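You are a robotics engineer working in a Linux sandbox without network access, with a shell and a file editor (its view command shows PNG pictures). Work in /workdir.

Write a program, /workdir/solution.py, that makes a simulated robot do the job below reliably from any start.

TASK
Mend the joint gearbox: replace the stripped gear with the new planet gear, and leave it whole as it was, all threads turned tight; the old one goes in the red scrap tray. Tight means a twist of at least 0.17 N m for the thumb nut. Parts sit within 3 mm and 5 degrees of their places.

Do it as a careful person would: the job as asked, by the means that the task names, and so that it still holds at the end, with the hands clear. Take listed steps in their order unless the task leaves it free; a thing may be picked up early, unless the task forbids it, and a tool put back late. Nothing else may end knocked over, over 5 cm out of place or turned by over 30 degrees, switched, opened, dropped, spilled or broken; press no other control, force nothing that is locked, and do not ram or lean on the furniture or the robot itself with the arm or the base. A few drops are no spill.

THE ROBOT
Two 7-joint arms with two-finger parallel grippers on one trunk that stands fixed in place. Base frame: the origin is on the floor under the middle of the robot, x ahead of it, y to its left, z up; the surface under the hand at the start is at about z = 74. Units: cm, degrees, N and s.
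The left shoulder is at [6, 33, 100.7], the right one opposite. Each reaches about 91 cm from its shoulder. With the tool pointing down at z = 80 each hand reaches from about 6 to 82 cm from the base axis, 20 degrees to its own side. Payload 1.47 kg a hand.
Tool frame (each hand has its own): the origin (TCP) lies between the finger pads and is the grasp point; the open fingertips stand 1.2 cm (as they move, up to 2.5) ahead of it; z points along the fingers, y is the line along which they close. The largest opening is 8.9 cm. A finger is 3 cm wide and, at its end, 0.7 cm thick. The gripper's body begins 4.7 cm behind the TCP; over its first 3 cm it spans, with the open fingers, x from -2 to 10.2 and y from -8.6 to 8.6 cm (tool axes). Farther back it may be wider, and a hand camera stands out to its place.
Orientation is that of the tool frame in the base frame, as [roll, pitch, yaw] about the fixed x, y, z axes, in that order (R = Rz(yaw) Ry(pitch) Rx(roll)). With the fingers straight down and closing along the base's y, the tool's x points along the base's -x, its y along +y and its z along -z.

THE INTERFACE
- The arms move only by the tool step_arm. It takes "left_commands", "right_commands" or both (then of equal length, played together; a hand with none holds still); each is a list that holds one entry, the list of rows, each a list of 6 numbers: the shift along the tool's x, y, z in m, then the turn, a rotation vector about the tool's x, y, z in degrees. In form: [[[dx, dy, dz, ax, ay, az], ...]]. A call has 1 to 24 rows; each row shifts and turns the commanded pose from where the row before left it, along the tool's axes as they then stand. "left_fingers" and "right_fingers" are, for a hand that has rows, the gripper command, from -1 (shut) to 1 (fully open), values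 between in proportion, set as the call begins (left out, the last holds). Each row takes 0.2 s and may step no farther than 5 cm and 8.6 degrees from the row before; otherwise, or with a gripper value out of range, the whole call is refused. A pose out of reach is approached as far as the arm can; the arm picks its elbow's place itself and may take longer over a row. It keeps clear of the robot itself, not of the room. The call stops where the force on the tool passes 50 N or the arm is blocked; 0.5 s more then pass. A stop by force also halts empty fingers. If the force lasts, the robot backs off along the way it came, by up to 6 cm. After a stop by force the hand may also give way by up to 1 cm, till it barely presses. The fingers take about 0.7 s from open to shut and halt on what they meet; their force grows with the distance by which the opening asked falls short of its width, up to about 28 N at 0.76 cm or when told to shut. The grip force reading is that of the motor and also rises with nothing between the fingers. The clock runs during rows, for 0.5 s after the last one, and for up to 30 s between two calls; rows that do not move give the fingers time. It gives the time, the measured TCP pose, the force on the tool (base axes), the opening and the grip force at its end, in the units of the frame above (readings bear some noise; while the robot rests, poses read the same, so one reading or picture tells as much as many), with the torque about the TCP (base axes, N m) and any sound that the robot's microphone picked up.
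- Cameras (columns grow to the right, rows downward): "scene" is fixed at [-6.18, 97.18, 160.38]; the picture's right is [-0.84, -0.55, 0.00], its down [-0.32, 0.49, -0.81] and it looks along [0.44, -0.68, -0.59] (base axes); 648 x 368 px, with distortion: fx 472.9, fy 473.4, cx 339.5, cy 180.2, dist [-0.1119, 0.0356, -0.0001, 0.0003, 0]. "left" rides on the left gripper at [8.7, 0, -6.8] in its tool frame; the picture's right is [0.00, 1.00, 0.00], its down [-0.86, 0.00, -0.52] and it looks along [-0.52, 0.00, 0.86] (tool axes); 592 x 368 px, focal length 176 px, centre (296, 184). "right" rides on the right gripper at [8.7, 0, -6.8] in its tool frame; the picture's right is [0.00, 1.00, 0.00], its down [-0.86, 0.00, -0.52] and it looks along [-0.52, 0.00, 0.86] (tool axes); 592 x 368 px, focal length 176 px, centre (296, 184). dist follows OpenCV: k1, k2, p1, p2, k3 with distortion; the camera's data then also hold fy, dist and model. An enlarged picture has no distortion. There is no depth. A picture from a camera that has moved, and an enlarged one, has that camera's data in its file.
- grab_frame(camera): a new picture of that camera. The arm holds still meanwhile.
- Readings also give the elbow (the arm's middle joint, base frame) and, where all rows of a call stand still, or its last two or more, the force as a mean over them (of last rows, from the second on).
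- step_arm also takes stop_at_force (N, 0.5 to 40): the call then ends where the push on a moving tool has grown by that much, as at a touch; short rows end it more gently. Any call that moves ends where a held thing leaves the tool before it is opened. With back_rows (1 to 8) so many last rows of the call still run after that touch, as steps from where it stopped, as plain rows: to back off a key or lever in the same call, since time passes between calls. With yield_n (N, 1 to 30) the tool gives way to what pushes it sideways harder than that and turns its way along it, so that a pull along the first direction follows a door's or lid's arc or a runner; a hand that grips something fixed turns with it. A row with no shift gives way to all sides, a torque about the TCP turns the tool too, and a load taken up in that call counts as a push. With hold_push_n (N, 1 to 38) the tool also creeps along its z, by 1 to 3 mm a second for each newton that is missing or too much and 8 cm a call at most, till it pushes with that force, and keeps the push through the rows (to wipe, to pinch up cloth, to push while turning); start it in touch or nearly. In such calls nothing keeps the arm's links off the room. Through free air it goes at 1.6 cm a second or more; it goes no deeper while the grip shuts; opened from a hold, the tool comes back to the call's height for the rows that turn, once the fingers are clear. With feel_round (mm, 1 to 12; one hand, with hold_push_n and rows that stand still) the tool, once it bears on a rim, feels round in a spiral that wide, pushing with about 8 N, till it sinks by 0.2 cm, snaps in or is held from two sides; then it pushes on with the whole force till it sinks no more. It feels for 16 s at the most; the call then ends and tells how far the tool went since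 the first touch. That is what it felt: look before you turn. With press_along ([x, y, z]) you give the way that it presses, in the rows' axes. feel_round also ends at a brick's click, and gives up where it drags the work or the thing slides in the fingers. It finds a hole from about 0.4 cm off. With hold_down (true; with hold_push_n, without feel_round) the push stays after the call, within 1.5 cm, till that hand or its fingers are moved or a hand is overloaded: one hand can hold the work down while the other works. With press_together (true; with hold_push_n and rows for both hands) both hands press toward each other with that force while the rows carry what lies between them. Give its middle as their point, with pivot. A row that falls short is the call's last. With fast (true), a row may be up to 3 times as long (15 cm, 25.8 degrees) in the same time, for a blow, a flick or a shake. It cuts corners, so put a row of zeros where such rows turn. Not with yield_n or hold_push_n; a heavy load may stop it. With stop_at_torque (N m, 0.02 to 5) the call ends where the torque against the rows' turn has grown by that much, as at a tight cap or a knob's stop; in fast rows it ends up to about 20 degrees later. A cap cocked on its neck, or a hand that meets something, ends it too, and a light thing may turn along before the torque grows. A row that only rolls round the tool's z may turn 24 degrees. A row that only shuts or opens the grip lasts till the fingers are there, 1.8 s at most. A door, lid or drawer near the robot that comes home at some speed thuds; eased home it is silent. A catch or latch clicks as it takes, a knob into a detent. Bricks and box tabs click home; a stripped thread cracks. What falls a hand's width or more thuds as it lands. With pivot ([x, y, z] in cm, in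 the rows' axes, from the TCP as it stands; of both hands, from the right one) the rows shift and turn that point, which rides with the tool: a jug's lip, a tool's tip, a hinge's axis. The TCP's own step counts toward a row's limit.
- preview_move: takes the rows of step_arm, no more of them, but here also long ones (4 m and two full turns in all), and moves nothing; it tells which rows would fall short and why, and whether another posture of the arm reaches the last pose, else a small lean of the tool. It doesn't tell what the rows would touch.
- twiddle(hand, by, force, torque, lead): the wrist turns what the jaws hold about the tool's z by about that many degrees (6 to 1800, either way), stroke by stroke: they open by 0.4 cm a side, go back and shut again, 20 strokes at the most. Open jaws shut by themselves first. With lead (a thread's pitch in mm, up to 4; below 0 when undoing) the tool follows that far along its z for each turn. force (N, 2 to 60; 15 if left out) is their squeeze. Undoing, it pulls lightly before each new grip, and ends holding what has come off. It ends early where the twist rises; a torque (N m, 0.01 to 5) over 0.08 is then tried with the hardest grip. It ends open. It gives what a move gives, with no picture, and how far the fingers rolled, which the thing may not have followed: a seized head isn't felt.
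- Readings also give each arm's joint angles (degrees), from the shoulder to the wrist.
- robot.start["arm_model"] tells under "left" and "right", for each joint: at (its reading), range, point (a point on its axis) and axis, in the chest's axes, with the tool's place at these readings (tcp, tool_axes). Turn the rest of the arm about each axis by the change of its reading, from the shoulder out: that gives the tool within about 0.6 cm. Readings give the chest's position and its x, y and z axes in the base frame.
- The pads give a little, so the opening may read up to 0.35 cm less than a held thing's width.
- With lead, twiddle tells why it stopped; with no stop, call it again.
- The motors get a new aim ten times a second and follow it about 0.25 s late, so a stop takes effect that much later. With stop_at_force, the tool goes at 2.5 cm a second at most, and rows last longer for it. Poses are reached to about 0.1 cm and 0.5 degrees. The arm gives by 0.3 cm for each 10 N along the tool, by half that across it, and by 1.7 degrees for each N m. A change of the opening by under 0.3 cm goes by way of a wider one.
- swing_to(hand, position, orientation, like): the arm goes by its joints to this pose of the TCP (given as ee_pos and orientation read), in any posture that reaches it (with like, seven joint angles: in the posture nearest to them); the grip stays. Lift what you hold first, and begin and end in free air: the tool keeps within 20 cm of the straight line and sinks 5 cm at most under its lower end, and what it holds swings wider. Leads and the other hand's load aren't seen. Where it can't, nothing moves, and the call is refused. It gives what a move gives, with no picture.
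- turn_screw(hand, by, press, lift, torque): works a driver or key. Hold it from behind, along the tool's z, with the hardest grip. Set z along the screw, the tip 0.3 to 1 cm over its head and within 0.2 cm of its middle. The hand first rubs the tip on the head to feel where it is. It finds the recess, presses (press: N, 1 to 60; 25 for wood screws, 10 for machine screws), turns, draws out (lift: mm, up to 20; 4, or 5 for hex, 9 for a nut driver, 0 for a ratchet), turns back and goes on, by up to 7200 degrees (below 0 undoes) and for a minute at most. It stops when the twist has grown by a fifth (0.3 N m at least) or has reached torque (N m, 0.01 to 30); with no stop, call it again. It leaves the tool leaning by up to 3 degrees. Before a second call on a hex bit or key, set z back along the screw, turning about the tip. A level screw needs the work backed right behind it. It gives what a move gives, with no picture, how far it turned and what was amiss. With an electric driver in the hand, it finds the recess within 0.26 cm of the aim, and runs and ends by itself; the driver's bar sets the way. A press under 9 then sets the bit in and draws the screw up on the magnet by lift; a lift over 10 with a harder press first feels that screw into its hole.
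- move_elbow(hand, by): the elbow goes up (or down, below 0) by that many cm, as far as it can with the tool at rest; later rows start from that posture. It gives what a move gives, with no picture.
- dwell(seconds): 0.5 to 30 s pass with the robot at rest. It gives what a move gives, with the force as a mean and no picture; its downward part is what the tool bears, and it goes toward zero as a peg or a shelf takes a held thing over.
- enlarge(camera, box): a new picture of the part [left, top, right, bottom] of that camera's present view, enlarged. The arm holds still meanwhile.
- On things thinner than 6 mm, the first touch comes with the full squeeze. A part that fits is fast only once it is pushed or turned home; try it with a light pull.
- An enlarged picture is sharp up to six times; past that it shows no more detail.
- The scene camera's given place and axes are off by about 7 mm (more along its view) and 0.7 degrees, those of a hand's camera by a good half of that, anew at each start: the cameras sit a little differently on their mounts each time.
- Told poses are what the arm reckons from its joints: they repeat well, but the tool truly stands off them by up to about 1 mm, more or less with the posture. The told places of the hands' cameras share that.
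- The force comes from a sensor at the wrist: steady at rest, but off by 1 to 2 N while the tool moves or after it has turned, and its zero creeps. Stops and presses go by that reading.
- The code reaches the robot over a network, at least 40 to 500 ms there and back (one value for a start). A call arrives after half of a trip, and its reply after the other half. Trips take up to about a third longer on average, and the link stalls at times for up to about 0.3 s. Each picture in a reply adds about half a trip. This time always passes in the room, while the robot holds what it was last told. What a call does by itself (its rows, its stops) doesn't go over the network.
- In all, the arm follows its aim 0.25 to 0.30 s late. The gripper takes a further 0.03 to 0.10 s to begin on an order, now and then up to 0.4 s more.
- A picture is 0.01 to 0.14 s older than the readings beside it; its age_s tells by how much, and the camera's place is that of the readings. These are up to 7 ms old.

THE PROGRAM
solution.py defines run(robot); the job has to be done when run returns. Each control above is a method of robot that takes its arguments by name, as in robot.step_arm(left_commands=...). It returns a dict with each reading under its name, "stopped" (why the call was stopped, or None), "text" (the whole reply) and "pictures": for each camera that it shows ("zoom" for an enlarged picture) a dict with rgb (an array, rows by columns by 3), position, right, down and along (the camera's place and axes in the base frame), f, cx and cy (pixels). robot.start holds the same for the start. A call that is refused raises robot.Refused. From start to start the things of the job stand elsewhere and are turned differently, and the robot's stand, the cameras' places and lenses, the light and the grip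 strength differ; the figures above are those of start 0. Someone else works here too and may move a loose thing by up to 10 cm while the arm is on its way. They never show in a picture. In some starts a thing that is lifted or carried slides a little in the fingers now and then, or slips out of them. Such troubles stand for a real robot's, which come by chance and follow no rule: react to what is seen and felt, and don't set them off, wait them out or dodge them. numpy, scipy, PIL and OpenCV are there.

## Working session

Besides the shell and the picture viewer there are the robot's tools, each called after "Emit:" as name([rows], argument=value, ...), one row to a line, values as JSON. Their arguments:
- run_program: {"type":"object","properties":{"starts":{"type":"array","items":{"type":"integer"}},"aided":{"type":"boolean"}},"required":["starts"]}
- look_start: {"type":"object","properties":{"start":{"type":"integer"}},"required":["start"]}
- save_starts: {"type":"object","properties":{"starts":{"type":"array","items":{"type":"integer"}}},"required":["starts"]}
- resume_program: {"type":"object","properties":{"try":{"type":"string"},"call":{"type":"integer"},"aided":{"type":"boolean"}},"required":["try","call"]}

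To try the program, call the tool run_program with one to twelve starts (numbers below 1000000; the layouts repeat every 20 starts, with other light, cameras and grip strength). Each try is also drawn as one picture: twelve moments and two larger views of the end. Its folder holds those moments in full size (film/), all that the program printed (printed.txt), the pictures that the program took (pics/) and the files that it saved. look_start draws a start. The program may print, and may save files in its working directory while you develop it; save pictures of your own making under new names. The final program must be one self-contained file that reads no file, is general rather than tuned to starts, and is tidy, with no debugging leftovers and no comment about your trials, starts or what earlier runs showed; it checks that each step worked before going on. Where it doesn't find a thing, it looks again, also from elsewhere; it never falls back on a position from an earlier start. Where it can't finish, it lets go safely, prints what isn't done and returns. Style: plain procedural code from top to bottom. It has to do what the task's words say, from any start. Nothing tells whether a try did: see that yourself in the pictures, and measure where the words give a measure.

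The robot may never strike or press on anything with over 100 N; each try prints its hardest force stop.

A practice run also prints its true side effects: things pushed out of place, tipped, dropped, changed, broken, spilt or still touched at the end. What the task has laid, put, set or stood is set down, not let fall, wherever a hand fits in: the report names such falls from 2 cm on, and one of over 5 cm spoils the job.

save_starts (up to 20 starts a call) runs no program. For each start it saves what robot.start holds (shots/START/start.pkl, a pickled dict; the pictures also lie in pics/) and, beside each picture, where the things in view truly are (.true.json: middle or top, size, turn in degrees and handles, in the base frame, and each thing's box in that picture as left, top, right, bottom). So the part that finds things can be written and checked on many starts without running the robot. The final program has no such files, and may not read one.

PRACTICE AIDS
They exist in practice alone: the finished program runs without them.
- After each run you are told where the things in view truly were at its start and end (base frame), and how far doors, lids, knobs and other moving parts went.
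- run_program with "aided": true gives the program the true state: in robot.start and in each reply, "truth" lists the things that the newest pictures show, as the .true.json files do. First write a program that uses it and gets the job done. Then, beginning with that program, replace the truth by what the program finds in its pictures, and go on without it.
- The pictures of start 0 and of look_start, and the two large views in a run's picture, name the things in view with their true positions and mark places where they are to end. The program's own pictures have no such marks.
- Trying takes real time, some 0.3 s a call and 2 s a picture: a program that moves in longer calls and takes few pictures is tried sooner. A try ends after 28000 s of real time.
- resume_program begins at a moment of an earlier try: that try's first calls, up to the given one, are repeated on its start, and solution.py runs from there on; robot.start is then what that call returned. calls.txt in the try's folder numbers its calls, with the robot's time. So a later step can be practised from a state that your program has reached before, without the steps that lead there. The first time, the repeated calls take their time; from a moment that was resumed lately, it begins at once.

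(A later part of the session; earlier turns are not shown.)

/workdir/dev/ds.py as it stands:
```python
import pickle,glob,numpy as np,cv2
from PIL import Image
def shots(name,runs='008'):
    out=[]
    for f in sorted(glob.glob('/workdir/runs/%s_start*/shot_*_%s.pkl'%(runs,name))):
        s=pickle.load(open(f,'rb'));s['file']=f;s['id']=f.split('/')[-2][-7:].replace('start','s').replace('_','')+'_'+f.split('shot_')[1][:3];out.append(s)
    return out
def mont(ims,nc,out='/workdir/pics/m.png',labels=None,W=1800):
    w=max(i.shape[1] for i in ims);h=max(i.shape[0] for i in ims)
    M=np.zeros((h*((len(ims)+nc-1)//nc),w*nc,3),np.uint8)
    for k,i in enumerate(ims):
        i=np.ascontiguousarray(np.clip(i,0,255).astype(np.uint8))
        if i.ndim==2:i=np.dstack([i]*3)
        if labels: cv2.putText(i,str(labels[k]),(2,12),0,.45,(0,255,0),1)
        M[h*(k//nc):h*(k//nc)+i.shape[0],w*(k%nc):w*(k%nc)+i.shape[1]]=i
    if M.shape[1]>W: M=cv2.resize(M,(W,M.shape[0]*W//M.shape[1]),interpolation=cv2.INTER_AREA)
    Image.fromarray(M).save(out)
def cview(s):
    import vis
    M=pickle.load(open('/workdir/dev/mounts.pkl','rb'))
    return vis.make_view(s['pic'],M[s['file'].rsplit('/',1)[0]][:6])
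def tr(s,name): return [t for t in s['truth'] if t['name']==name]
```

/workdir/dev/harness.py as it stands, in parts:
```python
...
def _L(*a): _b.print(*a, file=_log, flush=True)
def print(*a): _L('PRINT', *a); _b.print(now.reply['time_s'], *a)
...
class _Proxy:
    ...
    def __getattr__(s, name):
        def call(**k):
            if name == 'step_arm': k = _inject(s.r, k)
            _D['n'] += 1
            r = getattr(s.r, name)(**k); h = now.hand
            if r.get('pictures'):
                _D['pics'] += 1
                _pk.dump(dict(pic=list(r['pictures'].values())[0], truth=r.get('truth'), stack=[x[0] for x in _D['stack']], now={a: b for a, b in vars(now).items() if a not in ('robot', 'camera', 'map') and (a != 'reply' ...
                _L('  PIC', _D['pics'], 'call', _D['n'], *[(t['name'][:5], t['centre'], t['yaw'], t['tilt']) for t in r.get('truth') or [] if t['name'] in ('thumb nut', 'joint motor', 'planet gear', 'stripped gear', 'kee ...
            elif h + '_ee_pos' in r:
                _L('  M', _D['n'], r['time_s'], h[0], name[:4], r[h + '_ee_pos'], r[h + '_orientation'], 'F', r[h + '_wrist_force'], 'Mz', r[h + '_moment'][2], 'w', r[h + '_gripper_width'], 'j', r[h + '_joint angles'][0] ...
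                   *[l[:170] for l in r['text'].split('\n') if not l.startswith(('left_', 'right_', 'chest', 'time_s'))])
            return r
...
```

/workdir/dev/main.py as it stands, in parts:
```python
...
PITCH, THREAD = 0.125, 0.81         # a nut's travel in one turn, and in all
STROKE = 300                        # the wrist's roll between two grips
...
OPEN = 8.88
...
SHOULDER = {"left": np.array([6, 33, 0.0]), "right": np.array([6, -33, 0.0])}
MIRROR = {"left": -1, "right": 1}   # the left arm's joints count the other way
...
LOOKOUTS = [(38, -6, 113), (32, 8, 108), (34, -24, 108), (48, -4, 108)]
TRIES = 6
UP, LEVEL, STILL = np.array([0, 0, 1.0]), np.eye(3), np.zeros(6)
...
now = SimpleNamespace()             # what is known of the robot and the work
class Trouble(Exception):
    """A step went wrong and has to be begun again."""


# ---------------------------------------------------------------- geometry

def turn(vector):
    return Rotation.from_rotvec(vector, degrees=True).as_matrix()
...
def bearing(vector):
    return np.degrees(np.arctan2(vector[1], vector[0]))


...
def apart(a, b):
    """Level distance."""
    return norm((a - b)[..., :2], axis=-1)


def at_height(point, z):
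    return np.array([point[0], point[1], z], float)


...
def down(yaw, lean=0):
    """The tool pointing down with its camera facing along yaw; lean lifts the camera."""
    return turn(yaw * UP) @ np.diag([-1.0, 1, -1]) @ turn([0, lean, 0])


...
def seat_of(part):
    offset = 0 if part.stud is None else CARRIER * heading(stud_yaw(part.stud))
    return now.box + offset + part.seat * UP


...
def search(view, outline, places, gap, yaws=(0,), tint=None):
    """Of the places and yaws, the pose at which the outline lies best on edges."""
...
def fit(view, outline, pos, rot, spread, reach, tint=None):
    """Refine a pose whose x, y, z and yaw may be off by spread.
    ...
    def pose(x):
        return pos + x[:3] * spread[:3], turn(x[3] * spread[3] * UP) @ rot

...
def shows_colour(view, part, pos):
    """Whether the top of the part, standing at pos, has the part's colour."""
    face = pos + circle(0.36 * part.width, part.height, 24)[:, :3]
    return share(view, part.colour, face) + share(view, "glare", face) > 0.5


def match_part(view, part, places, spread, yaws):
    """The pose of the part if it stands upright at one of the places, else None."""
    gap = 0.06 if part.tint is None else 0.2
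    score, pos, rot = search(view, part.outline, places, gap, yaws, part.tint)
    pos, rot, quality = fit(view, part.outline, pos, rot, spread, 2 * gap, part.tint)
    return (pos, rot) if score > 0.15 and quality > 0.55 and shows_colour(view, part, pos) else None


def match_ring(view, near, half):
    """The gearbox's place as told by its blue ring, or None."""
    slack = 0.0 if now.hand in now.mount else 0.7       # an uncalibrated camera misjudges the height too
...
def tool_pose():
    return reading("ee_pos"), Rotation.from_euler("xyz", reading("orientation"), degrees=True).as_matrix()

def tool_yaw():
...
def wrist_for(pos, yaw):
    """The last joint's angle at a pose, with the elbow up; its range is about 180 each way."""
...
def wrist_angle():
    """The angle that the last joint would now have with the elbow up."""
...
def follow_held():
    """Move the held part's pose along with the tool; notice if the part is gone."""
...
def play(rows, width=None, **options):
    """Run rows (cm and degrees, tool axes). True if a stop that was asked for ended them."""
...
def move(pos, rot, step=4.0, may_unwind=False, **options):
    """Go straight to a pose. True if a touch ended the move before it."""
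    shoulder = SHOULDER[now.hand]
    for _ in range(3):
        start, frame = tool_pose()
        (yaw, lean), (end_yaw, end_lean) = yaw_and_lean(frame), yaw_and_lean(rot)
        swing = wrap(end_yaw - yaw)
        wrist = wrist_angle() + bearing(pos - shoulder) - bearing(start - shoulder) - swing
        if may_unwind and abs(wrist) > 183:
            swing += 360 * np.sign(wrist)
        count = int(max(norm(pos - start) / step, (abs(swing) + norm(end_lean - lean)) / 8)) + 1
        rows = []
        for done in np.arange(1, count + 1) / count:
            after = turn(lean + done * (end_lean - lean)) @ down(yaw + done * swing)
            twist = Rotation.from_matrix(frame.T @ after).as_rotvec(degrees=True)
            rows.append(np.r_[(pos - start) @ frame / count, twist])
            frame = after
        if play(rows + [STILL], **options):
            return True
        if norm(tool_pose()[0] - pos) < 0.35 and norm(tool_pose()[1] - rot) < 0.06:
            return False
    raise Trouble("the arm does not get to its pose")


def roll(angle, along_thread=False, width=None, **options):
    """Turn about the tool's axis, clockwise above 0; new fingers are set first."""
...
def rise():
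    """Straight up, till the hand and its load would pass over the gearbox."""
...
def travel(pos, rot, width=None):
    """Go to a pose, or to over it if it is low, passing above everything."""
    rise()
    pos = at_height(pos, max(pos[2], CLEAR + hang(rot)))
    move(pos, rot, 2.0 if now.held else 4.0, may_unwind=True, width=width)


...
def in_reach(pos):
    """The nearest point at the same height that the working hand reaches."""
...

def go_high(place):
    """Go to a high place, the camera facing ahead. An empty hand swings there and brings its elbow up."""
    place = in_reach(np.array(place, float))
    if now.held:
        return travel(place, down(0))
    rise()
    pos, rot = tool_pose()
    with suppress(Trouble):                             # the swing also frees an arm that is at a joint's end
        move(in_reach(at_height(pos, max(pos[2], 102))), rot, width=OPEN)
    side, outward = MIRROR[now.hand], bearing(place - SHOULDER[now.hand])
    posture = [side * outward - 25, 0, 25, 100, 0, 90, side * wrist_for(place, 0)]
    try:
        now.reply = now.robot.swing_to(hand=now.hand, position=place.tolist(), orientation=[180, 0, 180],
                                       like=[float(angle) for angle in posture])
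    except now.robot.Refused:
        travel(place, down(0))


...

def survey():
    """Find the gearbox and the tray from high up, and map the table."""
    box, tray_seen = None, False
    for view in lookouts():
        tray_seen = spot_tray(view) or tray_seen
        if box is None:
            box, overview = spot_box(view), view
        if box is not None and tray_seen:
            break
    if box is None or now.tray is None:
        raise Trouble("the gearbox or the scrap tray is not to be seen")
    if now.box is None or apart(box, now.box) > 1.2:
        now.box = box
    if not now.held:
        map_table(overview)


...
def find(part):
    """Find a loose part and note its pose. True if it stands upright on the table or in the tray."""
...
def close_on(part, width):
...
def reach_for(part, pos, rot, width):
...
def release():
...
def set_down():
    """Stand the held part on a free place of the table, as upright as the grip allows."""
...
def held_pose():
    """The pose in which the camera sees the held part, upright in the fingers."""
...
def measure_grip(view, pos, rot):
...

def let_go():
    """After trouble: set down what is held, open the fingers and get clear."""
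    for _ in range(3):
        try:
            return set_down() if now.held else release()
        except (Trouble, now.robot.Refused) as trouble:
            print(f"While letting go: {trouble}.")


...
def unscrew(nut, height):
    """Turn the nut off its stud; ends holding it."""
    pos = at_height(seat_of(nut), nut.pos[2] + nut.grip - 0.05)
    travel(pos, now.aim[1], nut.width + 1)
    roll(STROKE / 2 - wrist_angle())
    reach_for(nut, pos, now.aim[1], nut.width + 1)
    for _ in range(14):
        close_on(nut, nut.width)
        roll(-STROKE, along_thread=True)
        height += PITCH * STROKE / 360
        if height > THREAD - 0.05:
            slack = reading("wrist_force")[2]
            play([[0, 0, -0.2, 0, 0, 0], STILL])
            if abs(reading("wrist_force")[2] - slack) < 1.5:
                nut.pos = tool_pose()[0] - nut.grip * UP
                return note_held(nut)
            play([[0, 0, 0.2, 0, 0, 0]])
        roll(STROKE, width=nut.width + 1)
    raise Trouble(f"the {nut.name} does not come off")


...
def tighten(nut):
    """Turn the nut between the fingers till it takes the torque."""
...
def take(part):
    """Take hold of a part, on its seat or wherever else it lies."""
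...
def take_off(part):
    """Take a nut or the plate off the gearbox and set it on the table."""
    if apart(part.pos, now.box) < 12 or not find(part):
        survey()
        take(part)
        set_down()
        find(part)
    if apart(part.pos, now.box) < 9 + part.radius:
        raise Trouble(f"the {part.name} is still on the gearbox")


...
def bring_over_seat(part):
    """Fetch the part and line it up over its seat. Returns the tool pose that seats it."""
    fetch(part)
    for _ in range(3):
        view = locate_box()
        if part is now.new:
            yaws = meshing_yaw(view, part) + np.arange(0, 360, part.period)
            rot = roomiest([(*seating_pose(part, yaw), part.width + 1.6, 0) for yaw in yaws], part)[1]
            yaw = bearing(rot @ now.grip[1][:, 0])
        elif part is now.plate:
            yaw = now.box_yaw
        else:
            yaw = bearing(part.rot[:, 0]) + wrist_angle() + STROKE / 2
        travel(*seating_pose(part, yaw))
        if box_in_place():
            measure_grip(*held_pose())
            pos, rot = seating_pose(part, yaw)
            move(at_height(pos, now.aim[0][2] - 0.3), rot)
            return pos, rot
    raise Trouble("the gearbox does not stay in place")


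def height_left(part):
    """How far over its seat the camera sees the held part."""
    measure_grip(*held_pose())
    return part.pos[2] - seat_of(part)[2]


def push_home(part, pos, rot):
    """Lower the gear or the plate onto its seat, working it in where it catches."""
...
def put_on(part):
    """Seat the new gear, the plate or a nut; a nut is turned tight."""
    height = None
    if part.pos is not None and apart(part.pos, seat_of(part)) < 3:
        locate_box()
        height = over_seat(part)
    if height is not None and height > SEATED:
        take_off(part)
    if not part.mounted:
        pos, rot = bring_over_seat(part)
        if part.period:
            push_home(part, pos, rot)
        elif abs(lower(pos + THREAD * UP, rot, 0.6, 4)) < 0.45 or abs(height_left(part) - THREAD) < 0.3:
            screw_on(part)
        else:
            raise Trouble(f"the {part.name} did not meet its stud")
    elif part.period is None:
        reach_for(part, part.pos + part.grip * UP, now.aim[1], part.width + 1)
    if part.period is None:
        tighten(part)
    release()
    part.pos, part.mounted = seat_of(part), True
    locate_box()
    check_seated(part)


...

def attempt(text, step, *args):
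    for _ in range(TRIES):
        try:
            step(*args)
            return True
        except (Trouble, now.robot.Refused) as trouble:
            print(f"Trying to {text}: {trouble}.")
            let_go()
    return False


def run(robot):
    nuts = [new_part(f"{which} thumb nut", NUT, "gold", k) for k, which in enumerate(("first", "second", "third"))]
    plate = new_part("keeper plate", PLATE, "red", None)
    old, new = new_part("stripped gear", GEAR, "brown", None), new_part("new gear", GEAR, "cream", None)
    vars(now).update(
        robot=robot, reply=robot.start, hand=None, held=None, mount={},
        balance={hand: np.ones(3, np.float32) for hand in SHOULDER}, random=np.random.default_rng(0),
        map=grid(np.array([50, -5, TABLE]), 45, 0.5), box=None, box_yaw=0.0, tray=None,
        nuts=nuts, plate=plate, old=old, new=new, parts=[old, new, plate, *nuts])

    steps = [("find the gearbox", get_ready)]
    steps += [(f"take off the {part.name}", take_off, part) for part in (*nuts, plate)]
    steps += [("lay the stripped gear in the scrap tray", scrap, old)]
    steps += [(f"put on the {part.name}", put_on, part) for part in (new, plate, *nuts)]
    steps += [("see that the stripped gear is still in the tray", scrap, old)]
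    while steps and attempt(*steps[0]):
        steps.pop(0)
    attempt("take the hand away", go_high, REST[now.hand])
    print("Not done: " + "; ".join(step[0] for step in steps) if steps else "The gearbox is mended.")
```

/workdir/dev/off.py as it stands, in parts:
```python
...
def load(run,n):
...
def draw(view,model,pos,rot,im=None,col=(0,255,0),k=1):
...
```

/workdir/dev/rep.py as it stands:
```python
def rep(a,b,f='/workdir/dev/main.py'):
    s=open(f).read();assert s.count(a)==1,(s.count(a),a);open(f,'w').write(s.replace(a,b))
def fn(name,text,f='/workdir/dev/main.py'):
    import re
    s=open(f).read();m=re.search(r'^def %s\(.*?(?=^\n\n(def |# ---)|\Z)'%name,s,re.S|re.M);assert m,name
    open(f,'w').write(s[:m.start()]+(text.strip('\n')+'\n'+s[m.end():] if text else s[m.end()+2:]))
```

```bash
cd /workdir/dev && cat > t.py <<'EOF'
from rep import *
rep('''    travel(pos, now.aim[1], nut.width + 1)
    roll(STROKE / 2 - wrist_angle())
    reach_for(nut, pos, now.aim[1], nut.width + 1)
''','''    reach_for(nut, pos, down(wrist_for(pos, 0) - STROKE / 2), nut.width + 1)
''')
rep("move(at_height(pos, now.aim[0][2] - 0.3), rot)","move(at_height(pos, tool_pose()[0][2] - 0.4), rot)")
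rep("reach_for(part, part.pos + part.grip * UP, now.aim[1], part.width + 1)","reach_for(part, part.pos + part.grip * UP, down(tool_yaw()), part.width + 1)")
rep("yaw = bearing(part.rot[:, 0]) + wrist_angle() + STROKE / 2","yaw = bearing(part.rot[:, 0]) + wrist_for(seat_of(part), tool_yaw()) + STROKE / 2")
EOF
python3 t.py; cat > t2.py <<'EOF'
from off import *
ims=[];L=[]
for n in (35,36,38,39,40,43,46,47,49,53,56):
    v,d=load('009_start21',n)
    if 'held_pose' in d['stack'] or now.held:
        p=now.held
        if p is None: continue
        ims.append(draw(v,p.outline,p.pos,p.rot));L.append(n)
mont(ims,3,labels=L)
EOF
python3 t2.py
```

```text
(no output)
```

View /workdir/pics/m.png

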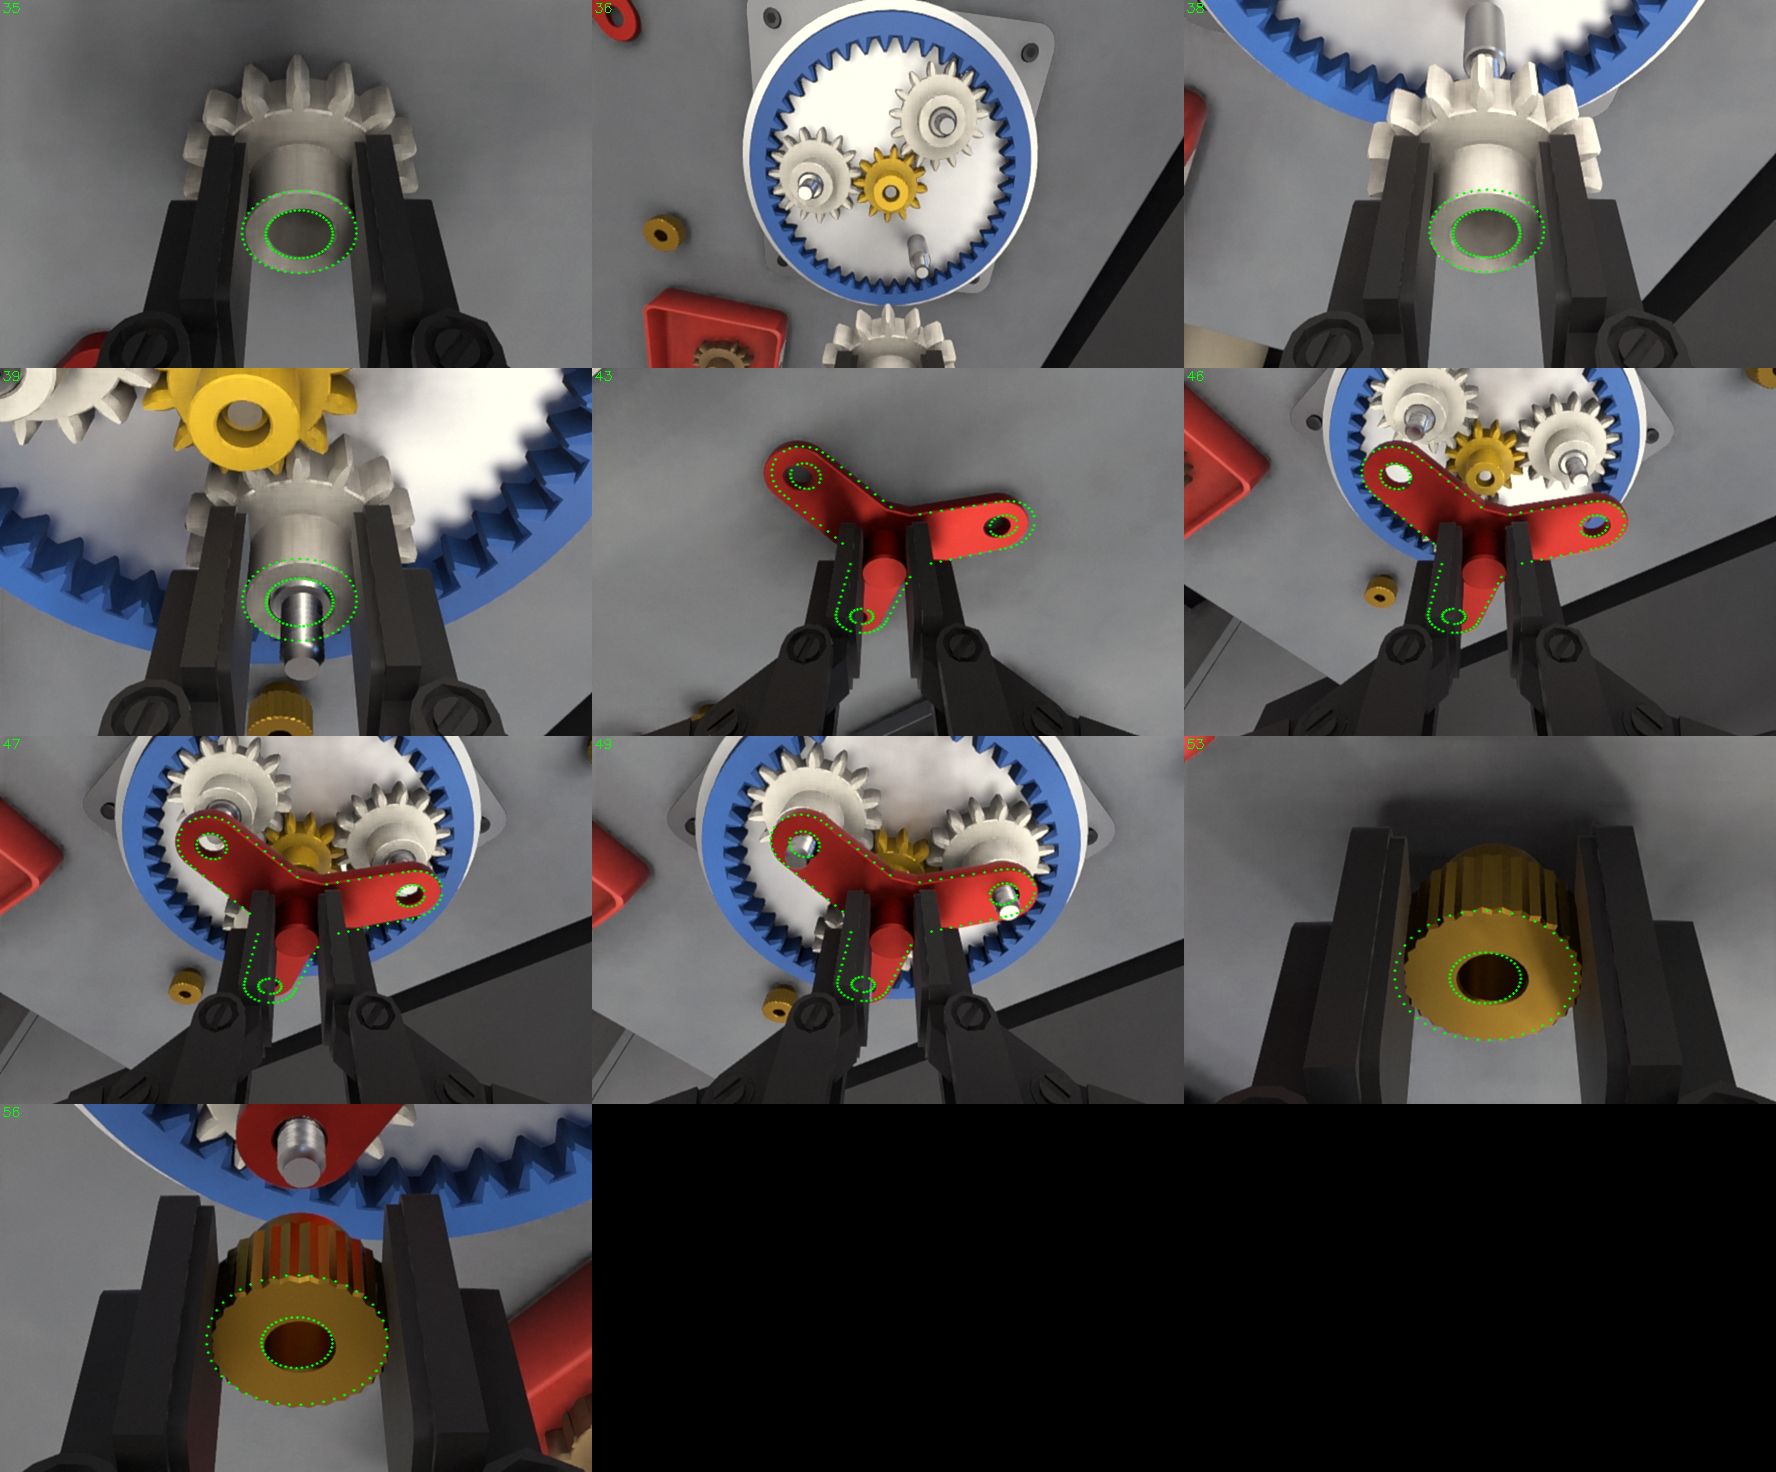

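```bash
cd /workdir/dev && cat > t.py <<'EOF'
from rep import *
rep('''    """A step went wrong and has to be begun again."""
''','''    """A step went wrong and has to be begun again."""


class FellShort(Trouble):
    """The arm did not get to a pose."""
''')
rep('raise Trouble("the arm does not get to its pose")','raise FellShort("the arm does not get to its pose")')
fn('match_part','''
def match_part(view, part, places, spread, yaws):
    """The pose of the part if it stands upright at one of the places, else None."""
    gap = 0.06 if part.tint is None else 0.2
    in_sight = 0.7 if part is now.held else 1
    score, pos, rot = search(view, part.outline, places, gap, yaws, part.tint)
    pos, rot, quality = fit(view, part.outline, pos, rot, spread, 2 * gap, part.tint)
    good = score > 0.15 * in_sight and quality > 0.55 * in_sight and shows_colour(view, part, pos)
    return (pos, rot) if good else None
''')
fn('go_high','''
def go_high(place):
    """Swing to a high place, ending with the elbow up and the camera facing ahead."""
    with suppress(FellShort):                           # the swing also frees an arm that is at a joint's end
        rise()
        pos, rot = tool_pose()
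        move(in_reach(at_height(pos, max(pos[2], 102))), rot, width=None if now.held else OPEN)
    place, side = in_reach(np.array(place, float)), MIRROR[now.hand]
    posture = np.array([side * bearing(place - SHOULDER[now.hand]) - 25, 0, 25, 100, 0, 90, side * wrist_for(place, 0)])
    try:
        now.reply = now.robot.swing_to(hand=now.hand, position=place.tolist(), orientation=[180, 0, 180],
                                       like=posture.tolist())
    except now.robot.Refused:
        move(place, down(0), may_unwind=True)
    if now.held:
        follow_held()
''')
rep('''    move(pos, rot, 2.0 if now.held else 4.0, may_unwind=True, width=width)
''','''    step = 2.0 if now.held else 4.0
    try:
        move(pos, rot, step, may_unwind=True, width=width)
    except FellShort:
        go_high(LOOKOUTS[0])
        move(pos, rot, step, may_unwind=True, width=width)
''')
fn('let_go','''
def let_go():
    """Leave the hand empty and clear of the work; what it holds is set down."""
    if now.held:
        set_down()
    else:
        release()
''')
fn('attempt','''
def attempt(text, step, *args):
    for _ in range(TRIES):
        try:
            let_go()
            step(*args)
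            return True
        except (Trouble, now.robot.Refused) as trouble:
            print(f"Trying to {text}: {trouble}.")
    return False
''')
rep('hand=None, held=None','hand="right", held=None')
fn('height_left','''
def height_left(part):
    """How far over its seat the held part is; the camera tells if it slid in the fingers."""
    with suppress(Trouble):
        measure_grip(*held_pose())
    return part.pos[2] - seat_of(part)[2]
''')
rep('''    if apart(part.pos, now.box) < 12 or not find(part):
        survey()
        take(part)''','''    survey()
    if apart(part.pos, now.box) < 12 or not find(part):
        take(part)''')
rep('''a nut is turned tight."""
    height = None
''','''a nut is turned tight."""
    survey()
    height = None
''')
s=open('harness.py').read()
s=s.replace("if not l.startswith(('left_', 'right_', 'chest', 'time_s'))","if not l.startswith(('left_', 'right_', 'chest', 'time_s')) and 'joints allow' not in l")
s=s.replace("'j', r[h + '_joint angles'][0], r[h + '_joint angles'][6]","'j', *[round(r[h + '_joint angles'][i]) for i in (0, 1, 2, 6)]")
s=s.replace("            r = getattr(s.r, name)(**k); h = now.hand\n","""            h = now.hand
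            try: r = getattr(s.r, name)(**k)
            except s.Refused as e:
                _L('  REFUSED', name, e); raise
""")
open('harness.py','w').write(s)
EOF
python3 t.py
cat > after.py <<'EOF'

def _after(r):
    if _START not in (11, 29) or not all(n.mounted for n in now.nuts): return
    _L('AFTER')
    nut = now.nuts[0]
    pos = nut.pos + nut.grip * UP
    reach_for(nut, pos, down(wrist_for(pos, 0)), nut.width + 1)
    close_on(nut, nut.width)
    for i in range(14): play([[0, 0, 0, 0, 0, -0.7 if i < 8 else -2], STILL])
    tighten(nut)
    for t in (0.32, 0.4, 0.5, 0.7):
        now.reply = now.robot.twiddle(hand=now.hand, by=90, force=15, torque=t, lead=10 * PITCH)
    release()
EOF
cat main.py harness.py after.py > ../solution.py; python3 -m pyflakes main.py 2>&1 | head; python3 -c "import main"
```

```text
python3.13: No module named pyflakes
```

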